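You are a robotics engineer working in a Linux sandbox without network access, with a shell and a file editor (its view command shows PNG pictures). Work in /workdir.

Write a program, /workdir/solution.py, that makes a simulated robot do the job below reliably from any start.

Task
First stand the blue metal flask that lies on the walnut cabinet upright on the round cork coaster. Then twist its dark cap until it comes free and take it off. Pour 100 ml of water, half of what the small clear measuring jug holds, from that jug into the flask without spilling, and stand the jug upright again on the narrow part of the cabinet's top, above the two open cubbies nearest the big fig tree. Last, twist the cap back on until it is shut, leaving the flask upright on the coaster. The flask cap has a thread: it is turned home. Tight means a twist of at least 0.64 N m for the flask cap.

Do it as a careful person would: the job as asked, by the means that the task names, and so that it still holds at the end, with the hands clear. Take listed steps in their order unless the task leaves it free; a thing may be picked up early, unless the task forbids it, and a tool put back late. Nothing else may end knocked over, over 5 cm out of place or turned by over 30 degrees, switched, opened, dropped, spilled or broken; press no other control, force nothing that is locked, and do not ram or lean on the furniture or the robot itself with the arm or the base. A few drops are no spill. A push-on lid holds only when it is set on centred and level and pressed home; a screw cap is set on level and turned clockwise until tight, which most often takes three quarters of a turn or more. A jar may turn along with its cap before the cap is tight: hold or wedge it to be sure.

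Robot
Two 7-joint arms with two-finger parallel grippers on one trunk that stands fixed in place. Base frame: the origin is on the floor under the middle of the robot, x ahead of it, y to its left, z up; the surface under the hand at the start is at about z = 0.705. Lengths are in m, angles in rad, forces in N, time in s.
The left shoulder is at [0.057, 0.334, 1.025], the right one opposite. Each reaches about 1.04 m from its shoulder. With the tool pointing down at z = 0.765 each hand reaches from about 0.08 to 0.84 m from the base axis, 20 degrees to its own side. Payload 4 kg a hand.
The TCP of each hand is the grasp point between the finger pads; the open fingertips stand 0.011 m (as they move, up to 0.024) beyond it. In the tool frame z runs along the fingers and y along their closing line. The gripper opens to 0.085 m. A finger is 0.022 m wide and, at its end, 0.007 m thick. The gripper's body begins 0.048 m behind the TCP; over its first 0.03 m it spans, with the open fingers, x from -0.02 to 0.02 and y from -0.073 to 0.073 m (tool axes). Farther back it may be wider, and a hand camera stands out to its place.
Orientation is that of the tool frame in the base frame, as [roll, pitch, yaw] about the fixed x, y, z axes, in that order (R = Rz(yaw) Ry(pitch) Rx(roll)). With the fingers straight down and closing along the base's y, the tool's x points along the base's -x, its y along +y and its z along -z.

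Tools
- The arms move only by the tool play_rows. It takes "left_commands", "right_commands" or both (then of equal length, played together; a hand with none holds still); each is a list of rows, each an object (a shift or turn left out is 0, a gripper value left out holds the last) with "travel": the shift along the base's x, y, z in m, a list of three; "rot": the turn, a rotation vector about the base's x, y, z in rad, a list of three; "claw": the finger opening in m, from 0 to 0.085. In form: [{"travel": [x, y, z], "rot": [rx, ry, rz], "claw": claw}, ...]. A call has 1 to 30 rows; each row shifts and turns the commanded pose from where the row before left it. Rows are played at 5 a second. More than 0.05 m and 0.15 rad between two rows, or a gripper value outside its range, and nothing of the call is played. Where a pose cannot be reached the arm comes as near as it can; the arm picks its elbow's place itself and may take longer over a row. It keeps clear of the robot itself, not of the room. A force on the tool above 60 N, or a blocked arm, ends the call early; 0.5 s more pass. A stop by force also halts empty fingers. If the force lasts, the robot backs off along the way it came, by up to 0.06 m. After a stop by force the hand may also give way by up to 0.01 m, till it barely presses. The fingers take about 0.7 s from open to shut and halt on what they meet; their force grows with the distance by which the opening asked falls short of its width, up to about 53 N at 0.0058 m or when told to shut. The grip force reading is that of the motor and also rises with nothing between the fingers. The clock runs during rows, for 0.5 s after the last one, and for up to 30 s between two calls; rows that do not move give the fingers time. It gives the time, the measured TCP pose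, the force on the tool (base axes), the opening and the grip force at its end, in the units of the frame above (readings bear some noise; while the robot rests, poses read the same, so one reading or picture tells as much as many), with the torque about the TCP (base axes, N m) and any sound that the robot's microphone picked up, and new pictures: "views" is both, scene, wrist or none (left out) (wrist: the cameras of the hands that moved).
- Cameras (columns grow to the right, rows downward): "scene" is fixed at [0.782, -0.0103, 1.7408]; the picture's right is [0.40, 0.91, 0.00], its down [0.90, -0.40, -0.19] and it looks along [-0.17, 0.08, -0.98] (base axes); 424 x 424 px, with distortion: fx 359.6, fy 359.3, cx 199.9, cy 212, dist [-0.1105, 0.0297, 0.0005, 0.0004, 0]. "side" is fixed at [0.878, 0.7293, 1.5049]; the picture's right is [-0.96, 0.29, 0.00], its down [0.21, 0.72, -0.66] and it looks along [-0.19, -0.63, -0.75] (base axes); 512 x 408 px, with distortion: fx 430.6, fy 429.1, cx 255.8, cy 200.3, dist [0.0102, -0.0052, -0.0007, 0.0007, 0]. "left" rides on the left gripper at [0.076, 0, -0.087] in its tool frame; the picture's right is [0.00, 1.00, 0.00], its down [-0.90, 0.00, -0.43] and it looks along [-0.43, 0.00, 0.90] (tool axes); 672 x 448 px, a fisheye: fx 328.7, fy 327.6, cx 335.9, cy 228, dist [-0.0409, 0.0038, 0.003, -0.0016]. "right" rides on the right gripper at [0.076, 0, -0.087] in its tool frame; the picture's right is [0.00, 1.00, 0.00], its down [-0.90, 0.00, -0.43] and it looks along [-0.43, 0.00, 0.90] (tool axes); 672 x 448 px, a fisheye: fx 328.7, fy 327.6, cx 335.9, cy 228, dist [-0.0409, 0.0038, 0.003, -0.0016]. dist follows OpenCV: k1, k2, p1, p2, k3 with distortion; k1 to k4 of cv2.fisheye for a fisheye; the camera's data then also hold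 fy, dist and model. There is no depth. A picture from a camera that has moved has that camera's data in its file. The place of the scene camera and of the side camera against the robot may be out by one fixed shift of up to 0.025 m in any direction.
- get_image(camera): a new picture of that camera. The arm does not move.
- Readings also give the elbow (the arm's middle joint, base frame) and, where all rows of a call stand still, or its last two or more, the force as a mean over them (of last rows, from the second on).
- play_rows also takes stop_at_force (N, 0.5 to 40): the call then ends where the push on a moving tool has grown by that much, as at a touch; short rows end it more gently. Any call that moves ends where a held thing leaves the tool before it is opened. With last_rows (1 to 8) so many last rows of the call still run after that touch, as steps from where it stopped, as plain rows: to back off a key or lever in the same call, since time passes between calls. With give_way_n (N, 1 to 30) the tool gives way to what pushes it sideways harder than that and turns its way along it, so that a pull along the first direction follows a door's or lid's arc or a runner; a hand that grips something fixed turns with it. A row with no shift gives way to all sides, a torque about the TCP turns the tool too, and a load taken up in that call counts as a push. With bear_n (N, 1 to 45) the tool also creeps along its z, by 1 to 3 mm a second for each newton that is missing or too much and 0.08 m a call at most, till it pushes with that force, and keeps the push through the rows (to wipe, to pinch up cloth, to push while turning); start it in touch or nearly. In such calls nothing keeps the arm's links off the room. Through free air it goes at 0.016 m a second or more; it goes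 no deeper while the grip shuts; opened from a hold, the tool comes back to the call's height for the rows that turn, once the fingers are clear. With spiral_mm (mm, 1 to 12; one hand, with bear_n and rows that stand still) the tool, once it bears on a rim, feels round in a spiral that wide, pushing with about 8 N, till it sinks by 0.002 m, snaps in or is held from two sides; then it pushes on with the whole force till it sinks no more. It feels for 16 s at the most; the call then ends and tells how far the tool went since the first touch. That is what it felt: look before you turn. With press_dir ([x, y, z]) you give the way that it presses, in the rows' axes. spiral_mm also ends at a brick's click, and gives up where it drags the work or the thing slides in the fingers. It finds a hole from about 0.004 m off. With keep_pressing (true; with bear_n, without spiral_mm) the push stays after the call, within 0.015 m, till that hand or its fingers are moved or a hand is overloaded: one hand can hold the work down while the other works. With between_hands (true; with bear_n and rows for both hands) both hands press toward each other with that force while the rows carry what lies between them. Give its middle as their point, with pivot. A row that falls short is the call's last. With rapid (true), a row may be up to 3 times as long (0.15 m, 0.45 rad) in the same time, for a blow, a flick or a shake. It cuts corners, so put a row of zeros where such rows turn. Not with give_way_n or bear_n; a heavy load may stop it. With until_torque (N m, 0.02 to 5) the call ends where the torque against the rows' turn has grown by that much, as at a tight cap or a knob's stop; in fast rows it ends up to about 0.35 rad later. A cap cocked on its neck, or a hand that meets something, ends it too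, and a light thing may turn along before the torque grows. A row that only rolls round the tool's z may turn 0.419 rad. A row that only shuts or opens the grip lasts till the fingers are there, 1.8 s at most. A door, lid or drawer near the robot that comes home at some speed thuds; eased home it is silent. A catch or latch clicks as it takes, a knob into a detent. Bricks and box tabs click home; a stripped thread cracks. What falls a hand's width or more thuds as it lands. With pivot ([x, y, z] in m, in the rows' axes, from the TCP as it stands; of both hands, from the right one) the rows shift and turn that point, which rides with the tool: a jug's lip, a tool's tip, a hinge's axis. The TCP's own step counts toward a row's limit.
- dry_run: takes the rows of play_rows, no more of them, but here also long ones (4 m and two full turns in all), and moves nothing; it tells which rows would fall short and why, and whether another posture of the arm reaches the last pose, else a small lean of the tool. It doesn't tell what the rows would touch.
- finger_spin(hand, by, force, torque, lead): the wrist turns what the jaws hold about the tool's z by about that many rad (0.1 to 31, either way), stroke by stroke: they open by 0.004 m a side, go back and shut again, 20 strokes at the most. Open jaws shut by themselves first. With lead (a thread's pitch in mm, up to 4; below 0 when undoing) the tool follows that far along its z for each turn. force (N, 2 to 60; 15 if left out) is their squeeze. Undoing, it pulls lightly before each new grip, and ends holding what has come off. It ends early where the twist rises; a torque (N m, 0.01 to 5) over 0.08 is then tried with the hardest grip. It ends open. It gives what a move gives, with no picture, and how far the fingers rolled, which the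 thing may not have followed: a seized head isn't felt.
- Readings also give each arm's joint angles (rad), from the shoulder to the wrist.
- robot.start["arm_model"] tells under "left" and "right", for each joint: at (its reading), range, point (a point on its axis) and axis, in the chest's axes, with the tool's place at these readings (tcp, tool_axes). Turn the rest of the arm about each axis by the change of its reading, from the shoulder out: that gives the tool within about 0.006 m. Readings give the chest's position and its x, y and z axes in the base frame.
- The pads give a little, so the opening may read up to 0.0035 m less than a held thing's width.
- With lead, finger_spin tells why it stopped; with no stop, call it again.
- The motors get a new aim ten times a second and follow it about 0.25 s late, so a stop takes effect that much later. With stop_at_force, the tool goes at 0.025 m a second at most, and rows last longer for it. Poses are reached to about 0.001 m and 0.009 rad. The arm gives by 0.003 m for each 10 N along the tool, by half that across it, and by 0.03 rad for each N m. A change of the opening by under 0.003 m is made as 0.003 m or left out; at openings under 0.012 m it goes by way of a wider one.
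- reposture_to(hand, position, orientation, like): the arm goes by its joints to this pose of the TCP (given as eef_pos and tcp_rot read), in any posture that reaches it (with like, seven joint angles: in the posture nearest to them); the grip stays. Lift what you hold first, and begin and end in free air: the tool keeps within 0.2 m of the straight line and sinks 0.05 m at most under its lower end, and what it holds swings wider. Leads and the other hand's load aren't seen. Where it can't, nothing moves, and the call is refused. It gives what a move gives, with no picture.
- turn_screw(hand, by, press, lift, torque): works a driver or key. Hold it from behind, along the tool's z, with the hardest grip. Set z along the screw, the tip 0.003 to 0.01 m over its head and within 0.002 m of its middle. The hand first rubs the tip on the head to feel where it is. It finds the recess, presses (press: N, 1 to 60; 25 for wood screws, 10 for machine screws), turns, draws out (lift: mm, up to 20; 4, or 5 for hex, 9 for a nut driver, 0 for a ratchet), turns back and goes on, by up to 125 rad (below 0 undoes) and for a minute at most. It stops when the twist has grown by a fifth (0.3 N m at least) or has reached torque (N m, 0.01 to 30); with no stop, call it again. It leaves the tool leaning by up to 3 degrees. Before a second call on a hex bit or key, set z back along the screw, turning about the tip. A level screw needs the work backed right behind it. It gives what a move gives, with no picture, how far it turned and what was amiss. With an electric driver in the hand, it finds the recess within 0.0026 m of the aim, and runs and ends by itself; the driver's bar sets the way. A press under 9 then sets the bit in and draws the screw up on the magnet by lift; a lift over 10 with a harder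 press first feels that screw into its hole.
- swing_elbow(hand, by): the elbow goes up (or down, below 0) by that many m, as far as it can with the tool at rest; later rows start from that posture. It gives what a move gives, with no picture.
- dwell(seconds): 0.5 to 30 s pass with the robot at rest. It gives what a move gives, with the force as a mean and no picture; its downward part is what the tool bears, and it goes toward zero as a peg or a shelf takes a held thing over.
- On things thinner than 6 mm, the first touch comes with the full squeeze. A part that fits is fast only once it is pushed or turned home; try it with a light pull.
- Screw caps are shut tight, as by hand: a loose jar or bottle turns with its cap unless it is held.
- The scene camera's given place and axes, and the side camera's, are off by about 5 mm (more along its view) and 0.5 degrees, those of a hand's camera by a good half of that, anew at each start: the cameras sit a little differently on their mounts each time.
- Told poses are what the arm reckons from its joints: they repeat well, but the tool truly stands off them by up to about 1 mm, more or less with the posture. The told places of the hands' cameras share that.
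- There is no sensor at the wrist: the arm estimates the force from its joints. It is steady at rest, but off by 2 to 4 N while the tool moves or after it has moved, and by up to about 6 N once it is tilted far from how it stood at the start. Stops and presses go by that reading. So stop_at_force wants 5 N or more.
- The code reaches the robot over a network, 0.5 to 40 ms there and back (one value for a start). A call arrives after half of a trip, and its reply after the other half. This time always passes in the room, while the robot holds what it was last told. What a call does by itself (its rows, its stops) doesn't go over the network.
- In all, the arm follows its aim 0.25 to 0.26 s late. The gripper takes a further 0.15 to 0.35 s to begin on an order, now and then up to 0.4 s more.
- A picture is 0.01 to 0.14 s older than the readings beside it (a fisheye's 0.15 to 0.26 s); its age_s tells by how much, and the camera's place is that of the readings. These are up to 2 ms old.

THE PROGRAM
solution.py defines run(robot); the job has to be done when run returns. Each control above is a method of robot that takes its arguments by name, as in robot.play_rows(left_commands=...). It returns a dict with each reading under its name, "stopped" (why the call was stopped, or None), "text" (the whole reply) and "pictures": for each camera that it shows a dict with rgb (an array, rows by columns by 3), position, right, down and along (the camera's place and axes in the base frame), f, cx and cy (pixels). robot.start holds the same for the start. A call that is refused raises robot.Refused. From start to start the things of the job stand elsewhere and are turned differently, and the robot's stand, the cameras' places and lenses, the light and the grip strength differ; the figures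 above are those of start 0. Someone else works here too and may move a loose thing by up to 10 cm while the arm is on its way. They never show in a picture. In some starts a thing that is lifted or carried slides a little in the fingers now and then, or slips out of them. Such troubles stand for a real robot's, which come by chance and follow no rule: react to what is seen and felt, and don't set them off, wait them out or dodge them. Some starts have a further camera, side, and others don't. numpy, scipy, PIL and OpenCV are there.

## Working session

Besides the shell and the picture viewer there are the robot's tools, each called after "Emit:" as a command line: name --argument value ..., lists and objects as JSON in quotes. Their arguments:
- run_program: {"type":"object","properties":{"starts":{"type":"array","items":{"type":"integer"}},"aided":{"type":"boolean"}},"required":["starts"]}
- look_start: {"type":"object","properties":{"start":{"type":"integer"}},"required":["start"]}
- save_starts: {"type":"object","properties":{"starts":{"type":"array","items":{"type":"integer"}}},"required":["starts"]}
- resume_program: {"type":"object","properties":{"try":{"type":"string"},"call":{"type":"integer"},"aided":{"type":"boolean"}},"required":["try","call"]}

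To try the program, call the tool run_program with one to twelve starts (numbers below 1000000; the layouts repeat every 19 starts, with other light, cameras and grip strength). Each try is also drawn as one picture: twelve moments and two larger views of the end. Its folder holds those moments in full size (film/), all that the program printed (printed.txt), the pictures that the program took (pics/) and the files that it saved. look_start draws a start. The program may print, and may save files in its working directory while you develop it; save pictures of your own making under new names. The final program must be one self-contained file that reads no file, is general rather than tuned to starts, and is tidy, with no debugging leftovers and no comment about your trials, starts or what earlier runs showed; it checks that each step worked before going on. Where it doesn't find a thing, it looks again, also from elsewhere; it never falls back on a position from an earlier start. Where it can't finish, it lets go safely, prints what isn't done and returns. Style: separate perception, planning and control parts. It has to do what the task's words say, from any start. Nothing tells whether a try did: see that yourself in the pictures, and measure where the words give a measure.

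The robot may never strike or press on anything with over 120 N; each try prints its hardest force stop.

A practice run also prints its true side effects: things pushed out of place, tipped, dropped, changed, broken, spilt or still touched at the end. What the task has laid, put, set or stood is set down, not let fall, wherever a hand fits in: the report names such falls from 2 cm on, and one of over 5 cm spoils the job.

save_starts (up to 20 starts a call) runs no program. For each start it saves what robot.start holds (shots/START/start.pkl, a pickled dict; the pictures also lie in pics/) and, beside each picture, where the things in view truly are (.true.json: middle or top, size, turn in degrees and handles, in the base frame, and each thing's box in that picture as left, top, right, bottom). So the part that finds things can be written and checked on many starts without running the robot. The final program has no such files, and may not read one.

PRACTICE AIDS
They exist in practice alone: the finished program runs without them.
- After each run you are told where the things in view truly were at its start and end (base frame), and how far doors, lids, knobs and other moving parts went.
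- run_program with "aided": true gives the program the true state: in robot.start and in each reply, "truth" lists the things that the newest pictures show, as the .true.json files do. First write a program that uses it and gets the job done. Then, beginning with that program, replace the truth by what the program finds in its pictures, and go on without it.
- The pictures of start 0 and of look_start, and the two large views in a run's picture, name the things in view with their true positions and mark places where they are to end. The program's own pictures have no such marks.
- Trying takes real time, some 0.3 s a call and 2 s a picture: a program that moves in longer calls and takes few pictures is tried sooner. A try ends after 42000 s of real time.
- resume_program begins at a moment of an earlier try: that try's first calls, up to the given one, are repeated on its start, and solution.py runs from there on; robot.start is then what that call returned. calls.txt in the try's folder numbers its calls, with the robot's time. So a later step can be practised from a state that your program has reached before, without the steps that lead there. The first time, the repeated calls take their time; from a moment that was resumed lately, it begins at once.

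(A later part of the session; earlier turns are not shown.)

```bash
cd /workdir; cat src/40_control.py src/45_crew.py
```

```text
# ----------------------------------------------------------------------------------------------
# Control: moving the arms and checking that they got there
# ----------------------------------------------------------------------------------------------

class Trouble(Exception):
    """A step did not work."""


class Refusal(Trouble):
    """The robot would not make a move; nothing has moved."""


# Paces: the largest shift (m) and turn (rad) of one row.
FREE, LOADED, LEVEL, NEAR = (0.045, 0.14), (0.03, 0.12), (0.02, 0.08), (0.012, 0.06)
CREEP, POURING = (0.003, 0.03), (0.005, 0.011)


def paced(keys, pace):
    """Poses for rows through the keys, easing in and out of each bend."""
    poses, run = [], [keys[0]]
    for A, B, C in zip(keys, keys[1:], [*keys[2:], None]):
        run.append(B)
        if C is None or np.linalg.norm(B[:3, 3] - A[:3, 3] - (C[:3, 3] - B[:3, 3])) > 0.005:
            ends = np.cumsum([0] + [max(np.divide(gap(*pair), pace)) + 1e-9 for pair in zip(run, run[1:])])
            if ends[-1] > 0.02:
                weights = np.minimum(1, 0.4 * (1 + np.arange(int(np.ceil(ends[-1] + 1.6)))))
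                weights = np.minimum(weights, weights[::-1])
                for s in np.cumsum(weights) / weights.sum() * ends[-1]:
                    i = min(np.searchsorted(ends, s), len(ends) - 1) - 1
                    poses.extend(between(run[i], run[i + 1], [(s - ends[i]) / (ends[i + 1] - ends[i])]))
            run = [B]
    return poses


class Arm:
    """One arm: its readings, the pose it was last told, and what it holds.

    engaged is the grip by which the fingers stand about a thing; grip is set only while they hold it.
    """

    def __init__(self, robot, hand, arms):
        self.robot, self.hand, self.arms = robot, hand, arms
        self.chain, self.calls = Chain(robot.start, hand), 0
        self.read(robot.start)
        self.aim, self.grip, self.engaged, self.taken_from = self.pose, None, None, None

    def read(self, reply):
        def reading(name):
            return np.array(reply[f"{self.hand}_{name}"], float)
        self.pose = pose(reading("eef_pos"), Rotation.from_euler("xyz", reading("tcp_rot")).as_matrix())
        self.q, self.opening = reading("joint angles"), float(reading("opening"))

    def call(self, control, **arguments):
        """Tells why the robot stopped, if it did; both arms then aim at where they are."""
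        try:
            reply = getattr(self.robot, control)(**arguments)
        except self.robot.Refused as refusal:
            raise Refusal(f"the {self.hand} arm refused {control}: {refusal}") from refusal
        self.calls += 1
        for arm in self.arms.values():
            arm.read(reply)
            if reply["stopped"]:
                arm.aim = arm.pose
        return reply["stopped"]

    @property
    def held(self):
        """Pose of the held thing."""
        return self.pose @ inverse(self.grip.tool)

    def misses(self, grip):
        """Whether the fingers have shut further than the thing would let them."""
        return self.opening < 0.6 * grip.width - 0.002

    def play(self, poses, **options):
        """One row to each pose; tells why the robot stopped, if it did."""
        poses = densify([self.aim, *poses], 0.049, 0.148)[1:]
        for k in range(0, len(poses), 30):
            part = [self.aim, *poses[k:k + 30]]
            rows = [{"travel": (B[:3, 3] - A[:3, 3]).tolist(), "rot": rotation_between(A, B).tolist()}
                    for A, B in zip(part, part[1:])]
            stopped = self.call("play_rows", **{self.hand + "_commands": rows}, **options)
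            self.aim = self.pose if stopped else part[-1]
            if self.grip and self.misses(self.grip):
                thing, self.grip = self.grip.thing, None
                raise Trouble(f"the {thing} slipped out of the {self.hand} hand")
            if stopped:
                return stopped
        return None

    def go(self, keys, pace, **options):
        return self.play(paced([self.aim, *keys], pace), **options)

    def check_arrival(self, distance, angle):
        if differs(self.pose, self.aim, distance, angle):
            self.go([self.pose], NEAR)
            self.aim = self.pose
            raise Trouble(f"the {self.hand} hand did not get where it should")

    def move(self, keys, pace):
        """Goes through the keys and makes sure of the last."""
        stopped = self.go(keys, pace)
        if stopped:
            raise Trouble(f"the {self.hand} hand was {stopped}")
        self.check_arrival(0.015, 0.08)
        if differs(self.pose, keys[-1], 0.0018, 0.02):
            self.aim = self.pose
            self.go(keys[-1:], NEAR)

    def lower(self, T, force):
        """Creeps down to T unless something bears the hand up first; a stop counts once it is felt twice."""
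        stop = np.inf
        while self.go([T], CREEP, stop_at_force=force) and stop - self.pose[2, 3] > 0.003:
            stop = self.pose[2, 3]
            if stop - T[2, 3] < 0.006:
                break

    def feel_for_hole(self):
        """Presses down lightly and circles until the held thing sinks."""
        self.play([self.aim] * 3, bear_n=10, spiral_mm=6, press_dir=(-UP).tolist())
        self.aim = self.pose

    def reposture(self, stops, goal):
        """Goes by the joints through these postures, in pieces short enough to keep to the checked path."""
        ahead = [q for a, b in zip(stops, stops[1:]) for q in np.linspace(a, b, 2 + int(np.abs(b - a).max() / 1.6))[1:]]
        while ahead:
            T = self.chain.forward(ahead[0][None])[0][0] if len(ahead) > 1 else goal
            try:
                stopped = self.call("reposture_to", hand=self.hand, position=T[:3, 3].tolist(), like=ahead[0].tolist(),
                                    orientation=Rotation.from_matrix(T[:3, :3]).as_euler("xyz").tolist())
            except Refusal:
                if np.abs(ahead[0] - self.q).max() < 0.4:
                    raise
                ahead.insert(0, (ahead[0] + self.q) / 2)
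                continue
            self.aim = self.pose if stopped else T
            if stopped:
                raise Trouble(f"the {self.hand} arm was {stopped}")
            ahead.pop(0)

    def claw(self, opening):
        if abs(opening - self.opening) > 0.002:
            self.call("play_rows", **{self.hand + "_commands": [{"claw": opening}]})

    def enter(self, grip, T):
        """Brings the open fingers about a thing."""
        self.engaged = grip
        self.move([grip.before(T), T], NEAR)

    def close(self):
        """Shuts the fingers; True if they hold something of the right width."""
        self.claw(0.0)
        holds = self.opening < self.engaged.width + 0.007 and not self.misses(self.engaged)
        self.grip = self.engaged if holds else None
        return holds

    def release(self):
        self.grip = None
        self.claw(self.engaged.opening)

    def let_go(self):
        """Opens the fingers and draws them back."""
        self.release()
        grip, self.engaged = self.engaged, None
        self.move([grip.before(self.aim)], NEAR)

    def wait(self, seconds):
        self.call("dwell", seconds=seconds)

    def swing(self, foot, yaws, rise, step, **options):
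        """Turns the hand about the axis of a flask with its foot here, from one yaw to another, rising on the way."""
        count = max(2, int(np.ceil(abs(yaws[1] - yaws[0]) / step)))
        tool = (self.grip or self.engaged).tool
        poses = [cap_seat(standing(foot + f * rise * UP, yaws[0] + f * (yaws[1] - yaws[0]))) @ tool
                 for f in np.arange(1, count + 1) / count]
        stopped = self.play(poses, **options)
        self.check_arrival(0.015, 0.25)
        return stopped
# ----------------------------------------------------------------------------------------------
# Control: both arms with their eyes
# ----------------------------------------------------------------------------------------------

class Crew:
    """Moving about, looking for things, taking them and setting them down."""

    def __init__(self, robot):
        self.arms = {}
        self.arms.update({hand: Arm(robot, hand, self.arms) for hand in HANDS})
        self.eyes, self.world = Eyes(robot, self.arms), None

    def partner(self, arm):
        return self.arms[other(arm.hand)]

    def nearest(self, point):
        return sorted(self.arms.values(), key=lambda arm: span(arm.chain.shoulder, point))

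    def planner(self, arm, past_partner=False):
        """Plans leave out the other arm, which makes way, unless it is at work or they are to go past it."""
        partner = self.partner(arm)
        if not past_partner and not partner.engaged:
            return Planner(arm.chain, self.world)
        bodies = arm_bodies(partner.chain, partner.q, partner.opening, partner.grip if self.hangs(partner) else None)
        return Planner(arm.chain, self.world, bodies)

    def hangs(self, arm):
        """Whether the hand holds something that nothing else bears."""
        thing = arm.grip and arm.grip.thing
        return bool(thing) and getattr(self.world, thing) is None and not (thing == "cap" and self.world.capped)

    def ablest(self, routes, favoured=None):
        """The arm that does best on the routes that routes(planner) offers; None if neither can go any."""
        plans = {arm: best(routes(Planner(arm.chain, self.world))) for arm in self.arms.values()}
        able = [arm for arm in plans if plans[arm]]
        return max(able, key=lambda arm: plans[arm].score + 0.5 * (arm is favoured), default=None)

    # Moving about

    def make_way(self, arm, route):
        """Sends the other arm aside if this arm's route comes near it; False if it finds no way."""
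        partner = self.partner(arm)
        swept = arm_bodies(arm.chain, route.postures[::3], FULL_OPEN, route.legs[-1].load)
        own = arm_bodies(partner.chain, partner.q, partner.opening)
        gaps = np.linalg.norm(own[:, None, :3] - swept[:, :3], axis=2) - own[:, 3:] - swept[:, 3]
        return bool(partner.engaged) or gaps.min() > 0.06 or self.stand_by(partner, swept)

    def travel(self, arm, routes, make_way=True):
        """Goes to the start of the first of these routes to which there is a way; None if there is none."""
        for route in routes:
            if make_way and not self.make_way(arm, route):
                continue
            way = self.planner(arm, True).transit(arm.q, arm.aim, route, arm.opening, arm.grip)
            if way:
                (out, postures, back), pace = way, LEVEL if arm.grip else FREE
                arm.move(out, pace)
                with contextlib.suppress(Refusal):
                    if postures:
                        arm.reposture(postures, back[0])
                        arm.move(back, pace)
                    return route
        return None

    def travel_to(self, arm, routes, what):
        route = self.travel(arm, routes)
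        if route is None:
            raise Trouble(f"the {arm.hand} hand finds no way to {what}")
        return route

    def onward(self, arm, routes, what, enough=6, suits=lambda route: True):
        """The best of these routes from the posture that the arm is in, if possible one that suits."""
        routes = best_routes(arm.chain, routes, arm.q, enough=enough)
        for route in itertools.chain(filter(suits, routes), routes):
            if self.make_way(arm, route):
                return route
        raise Trouble(f"the {arm.hand} hand finds no way to {what}")

    def look_at(self, arm, target, distances, dips, outward=0.0, keep_off=None):
        planner = self.planner(arm, True)
        if keep_off is not None:
            planner.bodies = np.concatenate([planner.bodies, keep_off + [0, 0, 0, 0.05]])
        looks = itertools.chain(*(planner.looks(target, d, dips, outward, arm.opening) for d in distances))
        return self.travel(arm, best_routes(arm.chain, looks, near=arm.q, enough=10), False) is not None

    def stand_by(self, arm, keep_off=None):
        """Takes a hand out of the way, to where its camera sees the coaster and what stands on it."""
        distances = max(0.5, span(self.world.seat, arm.chain.shoulder) - 0.5) + np.array([0, 0.12, 0.25, 0.4])
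        return any(self.look_at(arm, self.world.seat, distances, (48, 38, 58, 28), rad(outward), keep_off)
                   for outward in (45, 70, 20))

    # Looking

    def sees(self, camera, thing, anywhere=False):
        """Looks for a thing with one camera. From afar, only a clear change of its place is taken over."""
        found, known = self.eyes.locate(thing, self.world, camera, anywhere), getattr(self.world, thing)
        if found is None:
            return False
        doubt = 0.025 if camera == "scene" else 0.012 * (self.eyes.distance(camera, found) > 0.48)
        if known is None or not doubt or differs(found, known, doubt, 14 * doubt):
            setattr(self.world, thing, found)
        return True

    def glance(self):
        """Checks from above that what was left on the top is still in its place."""
        for thing in ("flask", "jug", "cap"):
            if getattr(self.world, thing) is not None:
                self.sees("scene", thing)
        if self.world.flask is None or span(self.world.flask[:3, 3], self.world.seat) > 0.03:
            self.sees("scene", "coaster")

    def find(self, thing, *arms):
        """Looks for a thing from where these hands and the scene camera are, and then from elsewhere."""
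        if not any(self.sees(camera, thing) for camera in (*(arm.hand for arm in arms), "scene")):
            self.search(thing)

    def look_closely(self, thing):
        """Measures a thing, and the coaster with it, from close by."""
        middle = apply(getattr(self.world, thing), (0.02 if thing == "cap" else 0.09) * UP)
        for arm in self.nearest(middle):
            if self.look_at(arm, middle, (0.30, 0.38, 0.46), (65, 55, 45)):
                self.find(thing, arm)
                self.sees(arm.hand, "coaster")
                return

    def search(self, thing):
        """Goes round with a free hand's camera: to where the thing was last seen, then over the whole top."""
        known, cabinet = getattr(self.world, thing), self.world.cabinet
        targets = [cabinet.point(*spot) for spot in ((0, -0.2), (0, 0.12), (-0.3, -0.45))]
        for target in targets if known is None else [known[:3, 3], *targets]:
            for arm in self.nearest(target):
                if not arm.engaged and self.look_at(arm, target + 0.05 * UP, (0.42, 0.55, 0.7), (60, 45, 35)):
                    if self.sees(arm.hand, thing, True) or self.sees("scene", thing, True):
                        return
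        raise Trouble(f"the {thing} is not to be seen")

    def gauge(self):
        """The water (ml) in the standing jug, once two low looks through its wall agree on it; else None."""
        readings = []
        for outward in rad([0, 30, -30, 50]):
            middle = apply(self.world.jug, 0.04 * UP)
            arms = self.nearest(middle)
            arm = next((arm for arm in arms if self.look_at(arm, middle, (0.23, 0.29), (24, 19), outward)), None)
            seen = arm and self.sees(arm.hand, "jug") and self.eyes.gauge(self.world, arm.hand)
            if seen:
                earlier = min(readings, key=lambda reading: abs(reading - seen), default=np.inf)
                if abs(earlier - seen) < 6:
                    return (earlier + seen) / 2
                readings.append(seen)
        return None

    def track(self, arm):
        """Measures how the held thing sits in the fingers."""
        seen = self.eyes.track(arm.grip.thing, self.world, arm, HANDS if arm.grip.thing == "jug" else [arm.hand])
        if seen is not None:
            arm.grip = arm.grip.slid_to(inverse(seen) @ arm.pose)

    # Taking and setting down

    def take(self, arm, thing, plan):
        """Goes to a thing, looks whether it is still there, and grips it; plan() offers the routes."""
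        for attempt in range(5):
            route, planned = self.travel_to(arm, plan(), f"the {thing}"), getattr(self.world, thing)
            arm.claw(route.grip.opening)
            if not self.sees(arm.hand, thing) and attempt < 2:
                self.search(thing)
                continue
            place = getattr(self.world, thing)
            if differs(planned, place, 0.015, rad(10)):
                self.glance()
                continue
            arm.enter(route.grip, place @ inverse(planned) @ route.legs[0].keys[-1])
            if arm.close():
                setattr(self.world, thing, None)
                arm.taken_from = arm.held
                return route
            arm.let_go()
        raise Trouble(f"the {thing} could not be gripped")

    def lift(self, arm):
        """Raises the held thing off the top, a little away from the wall, and sees how it hangs."""
        if arm.held[2, 3] < TOP_Z + 0.02:
            arm.move([shifted(arm.aim, 0.03 * UP - 0.005 * self.world.cabinet.back)], NEAR)
        self.track(arm)

    def turn_over(self, arm, routes, pace):
        """Swings the held thing through the air until it hangs over its goal; gives that goal."""
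        route = self.onward(arm, routes, f"turn the {arm.grip.thing} over")
        arm.move([key for leg in route.legs[:2] for key in leg.keys[1:]], pace)
        return route.goal

    def set_down(self, arm, goal):
        """Lowers the held thing, which hangs over its goal, until it is borne there; the hand keeps hold.

        A stop higher up than expected is believed only when it comes again on a new try.
        """
        thing = arm.grip.thing
        self.track(arm)
        for leeway in (0.008, 0.04, 0.04):
            arm.move([shifted(goal @ arm.grip.tool, 0.035 * UP)], NEAR)
            arm.lower(shifted(goal @ arm.grip.tool, -0.002 * UP), 10)
            self.track(arm)
            if abs(lean(arm.held) - lean(goal)) < rad(4) and arm.held[2, 3] < goal[2, 3] + leeway:
                setattr(self.world, thing, settled(thing, arm.held, self.world))
                return
        raise Trouble(f"the {thing} does not come to stand")

    def carry(self, arm, goals, what, leave=True, **choice):
        """Takes the held thing to one of these goals and stands it there."""
        self.lift(arm)
        route = self.onward(arm, self.planner(arm).puts(arm.grip, arm.held, goals, leave), what, **choice)
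        arm.move(route.legs[0].keys[1:-1], LEVEL)
        self.set_down(arm, route.goal)
        if leave:
            arm.let_go()

    def unload(self, arm):
        """Frees a hand; what hangs in it is stood where it came from, or else on a free spot."""
        if self.hangs(arm) and arm.held[2, 3] < TOP_Z + 0.25:
            with contextlib.suppress(Trouble):
                arm.move([shifted(arm.aim, 0.04 * UP)], NEAR)
        if self.hangs(arm):
            thing = arm.grip.thing
            spots = sorted(self.planner(arm).free_spots(thing, 0.07), key=lambda spot: span(spot, arm.pose[:3, 3]))
            sources = [] if arm.taken_from is None else [arm.taken_from]
            self.carry(arm, sources + spots[:30], f"a place for the {thing}")
        elif arm.engaged:
            arm.let_go()
```

```bash
cd /workdir; cat src/30_plan.py
```

```text
# ----------------------------------------------------------------------------------------------
# Planning: kinematics, clearance and the choice of postures
# ----------------------------------------------------------------------------------------------

class Chain:
    """Kinematics of one arm, on stacks of postures."""

    SWIVELS = rad([0, -25, 25, -50, 50, -75, 75])
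    EASY_NM, LIFTS_NM, BEARS_NM = 32.0, 34.3, 35.7

    def __init__(self, start, hand):
        model = start["arm_model"][hand]
        axes, origin = np.array(start["chest axes"], float).T, np.array(start["chest position"], float)
        self.at = np.array(model["at"])
        self.low, self.high = np.array(model["range"]).T
        self.points = np.array(model["point"]) @ axes.T + origin
        self.axes = unit(np.array(model["axis"]) @ axes.T)
        tool_axes = Rotation.from_matrix(axes @ np.array(model["tool_axes"]).T).as_matrix()
        self.tool = pose(axes @ np.array(model["tcp"]) + origin, tool_axes)
        self.cross = np.array([np.cross(np.eye(3), a) for a in self.axes])
        tool, points, straight = (x[0] for x in self.forward(np.zeros((1, 7))))
        self.straight_tool, self.signs = tool[:3, :3], np.sign(straight[::2, 2])
        self.shoulder = np.array([*points[0, :2], points[1, 2]])
        self.inward = -np.sign(self.shoulder[1])
        self.upper, self.fore, self.wrist = np.diff([*points[1::2, 2], tool[2, 3]])

    def forward(self, q):
        """Tool poses, and a point on and the direction of each joint's axis."""
        angles, n = q - self.at, len(q)
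        R, t = np.tile(np.eye(3), (n, 1, 1)), np.zeros((n, 3))
        points, axes = np.empty((n, 7, 3)), np.empty((n, 7, 3))
        for i, K in enumerate(self.cross):
            points[:, i], axes[:, i] = R @ self.points[i] + t, R @ self.axes[i]
            a = angles[:, i, None, None]
            R = R @ (np.eye(3) + np.sin(a) * K + (1 - np.cos(a)) * (K @ K))
            t = points[:, i] - R @ self.points[i]
        T = np.tile(np.eye(4), (n, 1, 1))
        T[:, :3, :3], T[:, :3, 3] = R, t
        return T @ self.tool, points, axes

    def solve(self, q, goals, rounds=3):
        """Least joint motion toward the goals, as the robot makes it; also the miss and the joints' places."""
        for k in range(rounds + 1):
            T, points, axes = self.forward(q)
            E = goals[..., :3, :3] @ np.swapaxes(T[:, :3, :3], 1, 2)
            spin = 0.5 * np.stack([E[:, 2, 1] - E[:, 1, 2], E[:, 0, 2] - E[:, 2, 0], E[:, 1, 0] - E[:, 0, 1]], 1)
            error = np.concatenate([goals[..., :3, 3] - T[:, :3, 3], 0.3 * spin], 1)
            if k == rounds:
                return q, np.linalg.norm(error, axis=1) + (np.trace(E, axis1=1, axis2=2) < 1), points
            Jt = np.concatenate([np.cross(axes, T[:, None, :3, 3] - points), 0.3 * axes], 2)
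            step = (Jt @ np.linalg.solve(np.swapaxes(Jt, 1, 2) @ Jt + 2e-5 * np.eye(6), error[..., None]))[..., 0]
            step *= np.minimum(1, 0.4 / np.maximum(np.abs(step).max(1, keepdims=True), 1e-9))
            q = np.clip(q + step, self.low, self.high)

    def stretch(self, T):
        """Distance from the shoulder to the wrist."""
        return np.linalg.norm(T[..., :3, 3] - self.wrist * T[..., :3, 2] - self.shoulder, axis=-1)

    def postures(self, T):
        """Postures that reach a pose: several places of the elbow, with either set of the wrist."""
        line = T[:3, 3] - self.wrist * T[:3, 2] - self.shoulder
        length = np.clip(np.linalg.norm(line), 0.15, self.upper + self.fore - 1e-3)
        line = unit(line)
        side = unit(np.cross(UP, line))
        along = (self.upper ** 2 - self.fore ** 2 + length ** 2) / (2 * length)
        found = []
        for swivel in self.SWIVELS:
            out = np.cos(swivel) * np.cross(line, side) + np.sin(swivel) * side
            elbow = along * line + np.sqrt(self.upper ** 2 - along ** 2) * out
            a1, q2 = bearing(elbow), np.arccos(elbow[2] / self.upper)
            R = turn(z=a1) @ turn(y=q2)
            fore = R.T @ unit(length * line - elbow)
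            a3, q4 = bearing(fore), np.arccos(np.clip(fore[2], -1, 1))
            M = (R @ turn(z=a3) @ turn(y=q4)).T @ T[:3, :3] @ self.straight_tool.T
            for flip in (1, -1):
                a5, a7 = bearing(flip * M[:2, 2]), np.arctan2(flip * M[2, 1], -flip * M[2, 0])
                q1, q3, q5, q7 = self.signs * [a1, a3, a5, a7]
                found.append([q1, q2, q3, q4, q5, flip * np.arccos(np.clip(M[2, 2], -1, 1)), q7])
        q, miss, _ = self.solve(np.clip(found, self.low, self.high), T, 5)
        return q[miss < 1e-3]

    def crossing(self, joints):
        """How far the elbow stands out toward the other arm."""
        side = unit(np.cross(UP, joints[:, 5] - self.shoulder))
        return self.inward * ((joints[:, 3] - self.shoulder) * side).sum(1) - 0.05

    def strain(self, q, joints, tools, load):
        """Torque (N m) of the arm's and the load's weight about the joint that lifts the upper arm."""
        elbow, wrist, hand = (p - joints[:, 1] for p in (joints[:, 3], joints[:, 5], tools[..., :3, 3]))
        weighted = 19.42 * elbow + 30.29 * wrist + 3.45 * tools[..., :3, 2] + (load.weight if load else 0) * hand
        return (weighted * ring(1, 0, self.signs[0] * q[:, 0])).sum(1)

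    def slack(self, q):
        """Angle left to the nearest joint stop."""
        return np.minimum(q - self.low, self.high - q).min(-1)


def balls(centres, radius):
    centres = np.atleast_2d(np.asarray(centres, float))
    return np.column_stack([centres, np.broadcast_to(radius, len(centres))])


def moved_balls(T, shape):
    return balls(apply(T, shape[:, :3]), shape[:, 3])


def hand_shape(opening):
    """Balls that cover the hand, in the tool frame."""
    y, out = opening / 2, 0.013 * (1 - (opening / FULL_OPEN) ** 2)
    paired = [(0, y + 0.004, out + 0.003, 0.012), (0, y + 0.010, out - 0.025, 0.016),
              (0, 0.7 * y + 0.027, -0.050, 0.019), (0, 0.3 * y + 0.035, -0.085, 0.019), (0.050, 0.024, -0.153, 0.029)]
    single = [(0, 0, -0.075, 0.026), (0, 0, -0.125, 0.040), (0, 0, -0.165, 0.040), (0, 0, -0.21, 0.040),
              (0, 0, -0.26, 0.042), (0.079, 0, -0.100, 0.023), (-0.042, 0, -0.105, 0.025)]
    return np.array(single + [(x, s * y, z, r) for x, y, z, r in paired for s in (1, -1)])


def arm_balls(joints):
    """Centres and radii of balls along the upper arm and the forearm."""
    shoulder, elbow, wrist = (joints[..., i, None, :] for i in (1, 3, 5))
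    f, g = np.linspace(0.2, 1, 6)[:, None], np.linspace(0.2, 1, 5)[:, None]
    centres = np.concatenate([shoulder + f * (elbow - shoulder), elbow + g * (wrist - elbow)], -2)
    return centres, np.array([0.055] * 5 + [0.068] + [0.05] * 4 + [0.06])


def arm_bodies(chain, postures, opening, load=None):
    """Balls that cover a whole arm with its hand and load, in one posture or in several."""
    tools, joints, _ = chain.forward(np.atleast_2d(postures))
    riding = hand_shape(opening) if load is None else np.concatenate([hand_shape(opening), load.balls])
    return np.concatenate([*(balls(*arm_balls(j)) for j in joints), *(moved_balls(T, riding) for T in tools)])


SHAPES = {
    "flask": balls([(0, 0, z) for z in np.linspace(0.02, FLASK_H - 0.02, 7)], 0.039),
    "cap": balls(np.concatenate([ring(0.02, z, around(6)) for z in (0.012, CAP_H - 0.012)]), 0.016),
    "jug": balls(np.concatenate([ring(jug_radius(z) - 0.010, z, around(12)) for z in np.linspace(0.011, 0.137, 6)]
                                + [[(HANDLE_X, 0, z) for z in (0.04, 0.065, 0.09, 0.115)]]
                                + [[(-0.078, 0, 0.127), (0.060, 0, 0.136)]]), 0.012),
}
WEIGHTS = {"flask": 4.0, "cap": 0.4, "jug": 4.0}


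def posts_of(world):
    """What stands or lies on the top, as upright posts: x, y, radius and the height of the upper end."""
    posts = list(world.cabinet.clutter)
    if world.flask is not None and lies(world.flask):
        posts += [(*apply(world.flask, (0, 0, z))[:2], 0.036, TOP_Z + 2 * FLASK_R) for z in np.linspace(0.02, 0.2, 7)]
    elif world.flask is not None:
        x, y, z = world.flask[:3, 3]
        posts += [(x, y, FLASK_R, z + (FLASK_H if world.capped else SHOULDER_H)), (x, y, NECK_R, z + MOUTH_H)]
    if world.cap is not None:
        x, y, z = middle_of("cap", world.cap)
        posts += [(x, y, FLASK_R + 0.006 * lies(world.cap), 2 * z - TOP_Z)]
    if world.jug is not None:
        parts = [(0.0, JUG_RIM_R, JUG_H), (0.045, 0.027, JUG_H), (-0.07, 0.013, 0.137), (-0.089, 0.014, 0.137)]
        posts += [(*apply(world.jug, (x, 0, 0))[:2], r, TOP_Z + h) for x, r, h in parts]
    return np.array(posts)


class Room:
    """What a moving arm has to stay clear of: the wall, the top, the things on it and the other arm."""

    def __init__(self, world, bodies=None):
        self.cabinet, self.posts, self.bodies = world.cabinet, posts_of(world), bodies
        self.wall = world.cabinet.HALF_DEPTH

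    def clearance(self, centres, radii, above_top=True):
        """Least gap of each set of balls (..., n, 3). Only before the narrow top may they sink below its level."""
        back, left, up = np.moveaxis(apply(inverse(self.cabinet.frame), centres), -1, 0)
        free = self.wall - back
        if above_top:
            before = np.min([-Cabinet.HALF_DEPTH - back, Cabinet.HALF_LENGTH - np.abs(left), up + 0.2], 0)
            free = np.minimum(free, off_corner(before, centres[..., 2] - TOP_Z + 0.008))
        x, y, radius, top = self.posts.T
        out = np.hypot(centres[..., :1] - x, centres[..., 1:2] - y) - radius
        free = np.minimum(free, off_corner(out, centres[..., 2:] - top).min(-1))
        if self.bodies is not None:
            c = self.bodies[:, :3]
            squares = (centres ** 2).sum(-1)[..., None] - 2 * centres @ c.T + (c ** 2).sum(-1)
            free = np.minimum(free, (np.sqrt(np.maximum(squares, 0)) - self.bodies[:, 3]).min(-1))
        return (free - radii).min(-1)

    def arm_clearance(self, joints):
        return self.clearance(*arm_balls(joints)) - 0.015


class Leg:
    """A stretch of tool poses, with the grip on what is carried along and the room they move in.

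    The hand and the load may have rooms of their own, which leave out what they are meant to come close to.
    An escape may begin closer to things than a route otherwise may, as long as it comes no closer.
    """

    least_bend = 0.0

    def __init__(self, keys, room, opening, load=None, hand_room=None, load_room=None, aloft=True, escape=False):
        self.keys, self.opening, self.load, self.aloft, self.escape = list(keys), opening, load, aloft, escape
        self.room, self.hand_room, self.load_room = room, hand_room or room, load_room or room

    def reversed(self):
        back = copy.copy(self)
        back.keys = self.keys[::-1]
        return back

    def tool_clearance(self, poses):
        parts = [(hand_shape(self.opening), self.hand_room, True)]
        parts += [(self.load.balls, self.load_room, self.aloft)] if self.load else []
        gaps = [room.clearance(apply(poses, shape[:, :3]), shape[:, 3], aloft) for shape, room, aloft in parts]
        return min(g.min() + self.escape * np.clip(0.013 - g[0], 0, 0.015) for g in gaps)


class Route:
    """Legs that one arm goes through without a change of posture, and how well it can."""

    MIN_GAP, GOOD_GAP, MIN_SLACK, GOOD_SLACK = 0.010, 0.04, 0.08, 0.3

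    def __init__(self, legs, cost=0.0, **details):
        self.legs, self.cost = legs, cost
        self.__dict__.update(details)
        self.postures = self.score = self.away = None

    @property
    def start(self):
        return self.legs[0].keys[0]

    def after(self, leg, **details):
        self.legs = [leg, *self.legs]
        self.__dict__.update(details)
        return self

    def reversed(self):
        back = copy.copy(self)
        back.legs, back.postures = [leg.reversed() for leg in self.legs[::-1]], self.postures[::-1]
        return back

    def rate(self, chain, starts=None, near=None):
        """Picks the best first posture, out of the given ones or of all; False if none gets through."""
        spare = chain.upper + chain.fore - max(chain.stretch(np.array(leg.keys)).max() for leg in self.legs)
        if spare < 0.003:
            return False
        tool_gap, paths = self.GOOD_GAP, []
        for leg in self.legs:
            paths.append(densify(leg.keys, 0.035, 0.16))
            tool_gap = min(tool_gap, leg.tool_clearance(paths[-1]))
            if tool_gap < self.MIN_GAP:
                return False
        q = chain.postures(self.start) if starts is None else np.atleast_2d(starts)
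        if not len(q):
            return False
        trace, gaps, fits = [q], [self.legs[0].room.arm_clearance(chain.forward(q)[1])], np.ones(len(q), bool)
        begun, crossing, worst = starts is not None, np.zeros(len(q)), np.zeros(len(q))
        for leg, path in zip(self.legs, paths):
            for T in path:
                q, miss, joints = chain.solve(q, T)
                strain, lifting = chain.strain(q, joints, T, leg.load), trace[-1][:, 1] - q[:, 1] > 0.005
                fits &= (miss < 1.5e-3) & (np.abs(q - trace[-1]).max(1) < 0.6) & (np.abs(q[:, 5]) >= leg.least_bend)
                fits &= strain < np.where(lifting, chain.LIFTS_NM, chain.BEARS_NM) + 0.4 * begun
                if not fits.any():
                    return False
                crossing, worst = np.maximum(crossing, chain.crossing(joints)), np.maximum(worst, strain)
                trace.append(q)
                gaps.append(leg.room.arm_clearance(joints))
        trace, gaps = np.array(trace), np.array(gaps)
        slacks, jumps, bend = chain.slack(trace), np.abs(np.diff(trace, axis=0)).max(2), np.abs(trace[..., 5]).min(0)
        fits &= gaps.min(0) > np.minimum(self.MIN_GAP, gaps[0] - 0.003 if begun else 1)
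        fits &= slacks.min(0) > np.minimum(self.MIN_SLACK, slacks[0] - 0.01 if begun else 1)
        if not fits.any():
            return False
        score = ((tool_gap + np.minimum(gaps.min(0), self.GOOD_GAP)) / self.GOOD_GAP + min(spare / 0.03, 1)
                 + np.minimum(slacks.min(0) / self.GOOD_SLACK, 1) - np.maximum(0.4 - bend, 0) - 3 * crossing
                 - 0.05 * (jumps + 5 * np.maximum(jumps - 0.3, 0)).sum(0) - 0.3 * np.maximum(worst - chain.EASY_NM, 0))
        away = np.zeros(len(q)) if near is None else 0.08 * np.abs(trace[0] - near).sum(1)
        k = np.argmax(np.where(fits, score - away, -np.inf))
        self.postures, self.score, self.away = trace[:, k], score[k] - self.cost, away[k]
        return True


def best_routes(chain, routes, starts=None, near=None, enough=6):
    """The first few routes that can be gone, best first; the routes come in order of preference."""
    good = list(itertools.islice((r for r in routes if r.rate(chain, starts, near)), enough))
    return sorted(good, key=lambda route: route.away - route.score)


def ranked(routes, count=6):
    """The first few of these rated routes, best first."""
    return sorted(itertools.islice(routes, count), key=lambda route: -route.score)


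def best(routes, count=6):
    return next(iter(ranked(routes, count)), None)
```

```bash
cd /workdir; cat src/35_moves.py
```

```text
# ----------------------------------------------------------------------------------------------
# Planning: grips, and the routes for each part of the job
# ----------------------------------------------------------------------------------------------

class Grip:
    """How a hand takes a thing: the tool's pose in the thing's frame, the opening before, and the width held.

    approach tells from how far back along its fingers, and from how much higher, the hand comes.
    """

    def __init__(self, thing, tool, opening, width, cost=0.0, approach=(0.10, 0.0)):
        self.thing, self.tool, self.opening, self.width = thing, tool, opening, width
        self.cost, self.approach, self.weight, self.unslid = cost, approach, WEIGHTS[thing], self

    @property
    def balls(self):
        return moved_balls(inverse(self.tool), SHAPES[self.thing])

    def before(self, T):
        return shifted(backed(T, self.approach[0]), self.approach[1] * UP)

    @property
    def has_slid(self):
        return differs(self.tool, self.unslid.tool, 0.005, 0.1)

    def slid_to(self, tool):
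        slid = copy.copy(self)
        slid.tool = tool
        return slid


def spread(step, limit):
    """Angles about zero, the smallest first."""
    return rad(sorted(range(-limit, limit + 1, step), key=abs))


def round_grips(thing, height, pitches):
    return [Grip(thing, pose(height * UP, facing(0, rad(pitch))), FULL_OPEN, 2 * FLASK_R, 0.1 * rank)
            for rank, pitch in enumerate(pitches)]


def turning_grips(pitches, cost, short=0.003, approach=(0.10, 0.0)):
    """Grips on the cap with the hand either way up; at a pitch below zero the hand comes from its open end."""
    tools = (pose(CAP_H / 2 * UP, facing(0, rad(pitch), roll)) for pitch in pitches for roll in (0, np.pi))
    return [Grip("cap", backed(tool, short), FULL_OPEN, 2 * FLASK_R, cost, approach) for tool in tools]


def handle_grip(yaw, pitch, height, opening, width, cost):
    on_handle = pose((HANDLE_X, 0, height), turn(y=-HANDLE_SLANT) @ facing(rad(yaw), rad(pitch)))
    return Grip("jug", backed(on_handle, 0.006), opening, width, cost)


def rim_grip(angle, side, pitch):
    on_wall = pose((jug_radius(0.128), 0, 0.134), turn(y=rad(5)) @ facing(side * np.pi / 2, rad(pitch)))
    return Grip("jug", pose(R=turn(z=rad(angle))) @ on_wall, 0.04, 0.007, 0.3 + (60 - pitch) / 50, (0.0, 0.07))


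STAND_GRIPS = round_grips("flask", 0.14, (20, 30, 10, 40, 0))
HOLD_GRIPS = round_grips("flask", 0.06, (12, 20))
CAP_GRIPS = round_grips("cap", CAP_H - 0.019, (35, 45, 30, 60))
RIGHTING_GRIPS, UPENDING_GRIPS = turning_grips((35, 55), 0.0), turning_grips((-35, -55, -70), 6.0)
LEVEL_GRIPS = turning_grips((0,), 2.0, 0.008, (0.04, 0.055))
POUR_GRIPS = [handle_grip(yaw, pitch, 0.085, 0.032, 0.010, 0.1 * rank)
              for rank, pitch in enumerate((20, 10, 30)) for yaw in (-90, 90)]
JUG_GRIPS = ([handle_grip(0, pitch, 0.10, 0.05, 0.021, 0.0) for pitch in (30, 15, 50)] + POUR_GRIPS
             + [rim_grip(sign * angle, side, pitch) for pitch in (60, 50, 75) for angle in range(50, 151, 20)
                for sign in (1, -1) for side in (1, -1)])

# Shifts out of a tight place: away from the shoulder, to the left, and up.
OUTLETS = [(-0.03, 0, 0.12), (-0.12, 0, 0.08), (-0.10, 0, 0.22), (0, 0, 0.14), (0.06, 0, 0.13),
           (0, 0.05, 0.14), (0, -0.05, 0.14), (0.05, 0.08, 0.08), (0.05, -0.08, 0.08)]


def cap_seat(flask):
    return flask @ pose((FLASK_H - CAP_H) * UP)


def pouring_pose(flask, azimuth, tilt):
    """The jug at this tilt: its lip closes in on the mouth, and stays over it once water can run."""
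    tilts = (0, rad(40), POUR_READY)
    short, above = np.interp(tilt, tilts, (0.075, 0.035, 0.008)), np.interp(tilt, tilts, (0.045, 0.035, 0.020))
    R = turn(z=azimuth) @ turn(y=tilt)
    return pose(flask[:3, 3] + (MOUTH_H + above) * UP - short * level(azimuth) - R @ JUG_LIP, R)


class Planner:
    """Routes for one arm in a given world, past the given bodies of the other arm."""

    def __init__(self, chain, world, bodies=None):
        self.chain, self.world, self.bodies = chain, world, bodies

    def room(self, **changes):
        return Room(self.world.but(**changes), self.bodies)

    def heading(self, point):
        return bearing(point - self.chain.shoulder)

    def feasible(self, *legs):
        return Route(legs).rate(self.chain)

    def reach(self, grip, place):
        T = place @ grip.tool
        return Leg([grip.before(T), T], self.room(**{grip.thing: place}), grip.opening,
                   hand_room=self.room(**{grip.thing: None}))

    def leave(self, grip, place):
        return self.reach(grip, place).reversed()

    def carry(self, grip, places, aloft=False):
        """A thing that stands right at the wall may be lifted along it."""
        room, load_room, cabinet = self.room(**{grip.thing: None}), self.room(**{grip.thing: None}), self.world.cabinet
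        from_top = places[0][2, 3] < TOP_Z + 0.045 and len(places) > 1
        if from_top:
            shape = moved_balls(places[0], SHAPES[grip.thing])
            hindmost = ((shape[:, :3] - cabinet.origin) @ cabinet.back + shape[:, 3]).max()
            load_room.wall = max(room.wall, hindmost + 0.013)
        return Leg([P @ grip.tool for P in places], room, grip.width, grip, None, load_room, aloft, from_top)

    def upright_ways(self, A, B):
        """Places of a thing on its way from A to B: straight, by a detour toward the arm, or over everything."""
        low = max(A[2, 3], B[2, 3], TOP_Z + 0.05)
        off_wall = -0.01 * self.world.cabinet.back * (A[2, 3] < TOP_Z + 0.02)
        a, b = shifted(at_height(A, low), off_wall), at_height(B, low)
        middle = between(a, b, [0.5])[0]
        yield 0.0, [A, a, b, B]
        for detour in (0.10, 0.20):
            yield detour, [A, a, shifted(middle, -detour * level(self.heading(middle[:3, 3]))), b, B]
        yield 0.4, [A, a, at_height(a, TOP_Z + 0.28), at_height(B, TOP_Z + 0.28), B]

    def turned_places(self, grip, foot, step, limit):
        """Upright places at this foot, by how far they turn the hand from the arm's own heading."""
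        for offset in spread(step, limit):
            yield abs(offset), standing(foot, self.heading(foot) + offset - bearing(grip.tool[:3, 2]))

    def looks(self, target, distance, dips, outward, opening):
        """Poses of an empty hand whose camera looks at the target from this distance, about this steeply."""
        for offset, (rank, dip), roll in itertools.product(spread(20, 40), enumerate(rad(dips)), (0, np.pi)):
            yaw = self.heading(target) + self.chain.inward * outward + offset
            R = facing(yaw, dip - np.cos(roll) * CAMERA_DIP, roll)
            T = pose(target - R @ (CAMERA_AT + distance * CAMERA_ALONG), R)
            yield Route([Leg([T], self.room(), opening)], (0.3 + 2 * abs(outward)) * abs(offset) + 0.2 * rank)

    def turnovers(self, grip, start, goals):
        """Legs that swing the held thing through the air into one of these goals, and take the hand away from it."""
        T, heights = start @ grip.tool, (0.25, 0.33) if grip.thing == "flask" else (0.08, 0.13, 0.2)
        goals = (pair for pair in goals if self.feasible(self.leave(grip, pair[1])))
        for turned, goal in goals:
            for height, long_way in itertools.product(heights, (False, True)):
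                swing = sweep(at_height(T, TOP_Z + height), at_height(goal @ grip.tool, TOP_Z + height), long_way)
                places = [key @ inverse(grip.tool) for key in swing]
                yield Route([self.carry(grip, [start, places[0]]), self.carry(grip, places, aloft=True),
                             self.carry(grip, [places[-1], goal]), self.leave(grip, goal)],
                            grip.cost + 0.3 * turned, grip=grip, goal=goal)

    def stand_ups(self, grip, start, spot):
        return self.turnovers(grip, start, self.turned_places(grip, spot, 15, 45))

    def flask_moves(self, spot):
        """Take the flask, lying or standing, and stand it on this spot."""
        flask = self.world.flask
        for grip in STAND_GRIPS:
            for place in [flask] if lies(flask) else [P for _, P in self.turned_places(grip, flask[:3, 3], 20, 40)]:
                take = self.reach(grip, place)
                if self.feasible(take):
                    moves = self.stand_ups(grip, place, spot) if lies(flask) else self.puts(grip, place, [spot])
                    yield from best_routes(self.chain, (route.after(take) for route in moves), enough=3)

    def holds(self, station=None):
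        """Take the standing flask low on its body; with a station, also carry it there."""
        for grip in HOLD_GRIPS:
            for turned, place in self.turned_places(grip, self.world.flask[:3, 3], 15, 60):
                take = self.reach(grip, place)
                if station is None:
                    yield Route([take], grip.cost + 0.2 * turned, grip=grip, place=place, goal=place)
                elif self.feasible(take):
                    yield from (r.after(take, place=place) for r in self.puts(grip, place, [station], False))

    def twists(self, grips):
        """Strokes about the flask's axis from one turn of the hand to another, and the cap's way off its seat."""
        flask, bare = self.world.flask, self.room(flask=None)
        opened = self.room(capped=False)
        heading = self.heading(flask[:3, 3])
        for width, grip, middle in itertools.product(rad([90, 70, 50, 35, 25]), grips, spread(10, 60)):
            yaws = heading + middle + width * np.linspace(-0.5, 0.5, 5)
            keys = [cap_seat(standing(flask[:3, 3], yaw)) @ grip.tool for yaw in yaws]
            lifted = [shifted(key, 0.05 * UP) for key in keys[::-1]]
            away = shifted(lifted[-1], -0.10 * level(yaws[0]))
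            to_and_fro = [*keys, *keys[-2::-1], *keys[1:]]
            strokes = Leg([grip.before(keys[0]), *to_and_fro], self.room(), FULL_OPEN, hand_room=bare)
            strokes.least_bend = 0.3
            yield Route([strokes,
                         Leg([keys[-1], lifted[0]], opened, grip.width, grip, bare, bare),
                         Leg([*lifted, away], opened, grip.width, grip)],
                        grip.cost + (np.pi / 2 - width) + 0.2 * abs(middle), grip=grip, yaws=(yaws[0], yaws[-1]))

    def cap_takes(self, grips):
        """Take the cap from where it stands upright on the top."""
        for grip in grips if stands(self.world.cap) else []:
            for turned, place in self.turned_places(grip, self.world.cap[:3, 3], 20, 60):
                yield Route([self.reach(grip, place), self.carry(grip, [place, shifted(place, 0.1 * UP)])],
                            grip.cost + 0.2 * turned, grip=grip, place=place)

    def cap_spots(self):
        """Free spots out of the way of the flask, first those that are handy for this arm and far from the edges."""
        handy = self.chain.shoulder + 0.66 * level(self.heading(self.world.seat) - self.chain.inward * rad(25))
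        spots = [spot for spot in self.free_spots("cap", 0.06) if span(spot, self.world.seat) > 0.2]
        return sorted(spots, key=lambda spot: span(spot, handy) + 2 * max(0.12 - self.world.cabinet.margin(spot), 0))

    def cap_puts(self, grip):
        """Stand the held cap on the top."""
        for spot in self.cap_spots():
            for turned, goal in self.turned_places(grip, spot, 30, 30):
                yield Route([self.carry(grip, [shifted(goal, 0.1 * UP), goal]), self.leave(grip, goal)],
                            0.2 * turned, grip=grip, goal=goal)

    def cap_moves(self, spots):
        """Take the cap and stand it on one of these spots."""
        for take in best_routes(self.chain, self.cap_takes(CAP_GRIPS)):
            moves = self.puts(take.grip, take.place, spots)
            yield from best_routes(self.chain, (route.after(take.legs[0]) for route in moves), enough=2)

    def cap_places(self, grip, cap):
        """The cap in this place under the turns about its own axis that suit the grip, by how far they are off."""
        if lies(cap):
            return [(abs(spin), cap @ pose(R=turn(z=spin))) for spin in spread(20, 20)]
        foot = at_height(cap, TOP_Z)[:3, 3]
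        square = [(0.0, standing(foot, bearing(self.world.cabinet.back)))]
        places = square if grip in LEVEL_GRIPS else self.turned_places(grip, foot, 20, 40)
        return [(turned, place if stands(cap) else turned_over(place)) for turned, place in places]

    def cap_swings(self, cap, grips, ends):
        """Take the cap from this place and swing it over into one of these."""
        for grip in grips:
            for turned, place in self.cap_places(grip, cap):
                take = self.reach(grip, place)
                if self.feasible(take):
                    moves = self.turnovers(grip, place, (pair for end in ends for pair in self.cap_places(grip, end)))
                    routes = (route.after(take, cost=route.cost + 0.5 * turned) for route in moves)
                    yield from best_routes(self.chain, routes, enough=2)

    def cap_turns(self):
        """Take a cap that has tipped over and stand it upright.

        Failing that, stand it upside down at the front edge: there a level hand can take it and roll it over.
        """
        cap, cabinet = self.world.cap, self.world.cabinet
        spots = self.free("cap", cabinet.point(0.042 - cabinet.HALF_DEPTH, np.linspace(-0.2, 0.2, 9)))
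        edge = [pose(spot) for spot in sorted(spots, key=lambda spot: span(spot, cap[:3, 3]))]
        yield from self.cap_swings(cap, RIGHTING_GRIPS, [pose(spot) for spot in self.cap_spots()[:5]])
        yield from self.cap_swings(cap, LEVEL_GRIPS, edge)
        rolls = filter(None, (best(self.cap_swings(turned_over(end), LEVEL_GRIPS, [end])) for end in edge))
        yield from self.cap_swings(cap, UPENDING_GRIPS, [turned_over(roll.goal) for roll in ranked(rolls, len(edge))])

    def tilt(self, grip, azimuth):
        places = [pouring_pose(self.world.flask, azimuth, tilt) for tilt in (0, rad(40), POUR_READY, POUR_STEEPEST)]
        return Leg([P @ grip.tool for P in places], self.room(jug=None), grip.width, grip,
                   load_room=self.room(jug=None, flask=None))

    def tilts(self, grip, start):
        """Bring the held jug to the flask and tip it."""
        for turned, place in self.turned_places(grip, self.world.flask[:3, 3], 12, 72):
            azimuth = bearing(place[:3, 0])
            tilt = self.tilt(grip, azimuth)
            if self.feasible(tilt):
                for detour, way in self.upright_ways(start, pouring_pose(self.world.flask, azimuth, 0)):
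                    yield Route([self.carry(grip, way), tilt], grip.cost + detour + 0.1 * turned,
                                grip=grip, azimuth=azimuth)

    def pours(self):
        """Take the jug where it stands and pour from it."""
        for grip in POUR_GRIPS:
            take = self.reach(grip, self.world.jug)
            if self.feasible(take):
                yield from best_routes(self.chain, (r.after(take) for r in self.tilts(grip, self.world.jug)), enough=4)

    def puts(self, grip, start, goals, leave=True):
        """Stand the held thing on one of these goals: whole poses, or spots where any turn will do."""
        for rank, spot in enumerate(goals):
            for turned, goal in [(0.0, spot)] if spot.ndim == 2 else self.turned_places(grip, spot, 15, 60):
                end = self.leave(grip, goal)
                if self.feasible(self.carry(grip, [goal]), end):
                    for detour, way in self.upright_ways(start, goal):
                        yield Route([self.carry(grip, way)] + [end] * leave,
                                    grip.cost + detour + 0.2 * turned + 0.03 * rank, grip=grip, goal=goal)

    def free_spots(self, thing, margin, narrow_only=False):
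        return self.free(thing, self.world.cabinet.spots(margin, narrow_only))

    def free(self, thing, spots):
        """Those of the spots on which this thing would stand well clear of all else."""
        radius = JUG_RIM_R if thing == "jug" else FLASK_R
        gaps = self.room(**{thing: None}).clearance((spots + 0.03 * UP)[:, None], radius, False)
        return spots[(gaps > 0.04) & (span(spots, self.world.seat) > COASTER_R + radius + 0.05)]

    def jug_spots(self):
        """Free spots on the narrow top, those near its middle first."""
        middle = self.world.cabinet.point(-0.02, 0.08)
        return sorted(self.free_spots("jug", 0.085, True), key=lambda spot: span(spot, middle))

    def jug_moves(self):
        """Take the jug and stand it on the narrow top."""
        for grip in JUG_GRIPS:
            take = self.reach(grip, self.world.jug)
            if self.feasible(take):
                moves = self.puts(grip, self.world.jug, self.jug_spots())
                yield from best_routes(self.chain, (route.after(take) for route in moves), enough=2)

    def stagings(self, pourer):
        """Move the jug to a place and a turn from which the pourer can take it by the handle and pour."""
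        jug = self.world.jug
        takes = best_routes(self.chain, (Route([self.reach(g, jug)], g.cost, grip=g) for g in JUG_GRIPS), enough=12)
        handy = pourer.chain.shoulder + 0.68 * level(pourer.heading(self.world.seat) - pourer.chain.inward * rad(22))
        spots = sorted(self.free_spots("jug", 0.085), key=lambda spot: span(spot, handy))
        for foot, side in itertools.product(spots[:40:4], POUR_GRIPS[:2]):
            for turned, goal in pourer.turned_places(side, foot, 25, 75):
                moves = (Route([take.legs[0], self.carry(take.grip, way), self.leave(take.grip, goal)],
                               take.cost + detour + 0.2 * turned, grip=take.grip, goal=goal)
                         for take in takes[:6] if self.feasible(self.leave(take.grip, goal))
                         for detour, way in self.upright_ways(jug, goal))
                for move in best_routes(self.chain, moves, enough=3)[:1]:
                    pour = next(Planner(pourer.chain, pourer.world.but(jug=goal), pourer.bodies).pours(), None)
                    if pour:
                        move.score += pour.score
                        yield move

    def outlets(self, q, T, opening, load):
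        """Straight ways from a pose into freer air: where each ends, and the posture there."""
        yield T, q
        for shift in OUTLETS:
            end = shifted(T, turn(z=self.heading(T[:3, 3])) @ shift)
            way = Route([Leg([T, end], self.room(), opening, load, escape=True)])
            if way.rate(self.chain, q):
                yield end, way.postures[-1]

    def transit(self, q, T, route, opening, load):
        """A way from the posture q and pose T to the route's start: poses, then postures (or none), then poses."""
        room = self.room()
        ends = (q, T), (route.postures[0], route.start)
        pairs = list(itertools.product(*(itertools.islice(self.outlets(*end, opening, load), 4) for end in ends)))
        pairs.sort(key=lambda pair: gap(T, pair[0][0])[0] + gap(route.start, pair[1][0])[0])
        for long_way, ((A, _), (B, _)) in itertools.product((False, True), pairs):
            keys = [T, *sweep(A, B, long_way), route.start]
            whole = Route([Leg(keys, room, opening, load, escape=True), *route.legs], route.cost)
            if whole.rate(self.chain, q) and whole.score > route.score - 0.7:
                return keys, None, None
        for lift, ((A, a), (B, b)) in itertools.product((0.0, 0.3), pairs):
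            raised = lift * np.eye(7)[1]
            stops = [a, a - raised, b - raised, b] if lift else [a, b]
            postures = np.concatenate([np.linspace(*ends, 25) for ends in zip(stops, stops[1:])])
            tools, joints, _ = self.chain.forward(postures)
            leg, arm_gaps = Leg([], room, opening, load), room.arm_clearance(joints)
            needed = np.clip(min(leg.tool_clearance(tools[[0, -1]]), *arm_gaps[[0, -1]]) - 0.008, 0.02, 0.045)
            borne = self.chain.strain(postures, joints, tools, load).max() < self.chain.LIFTS_NM
            if borne and min(leg.tool_clearance(tools), arm_gaps.min()) > needed:
                return [T, A], stops, [B, route.start]
        return None
```

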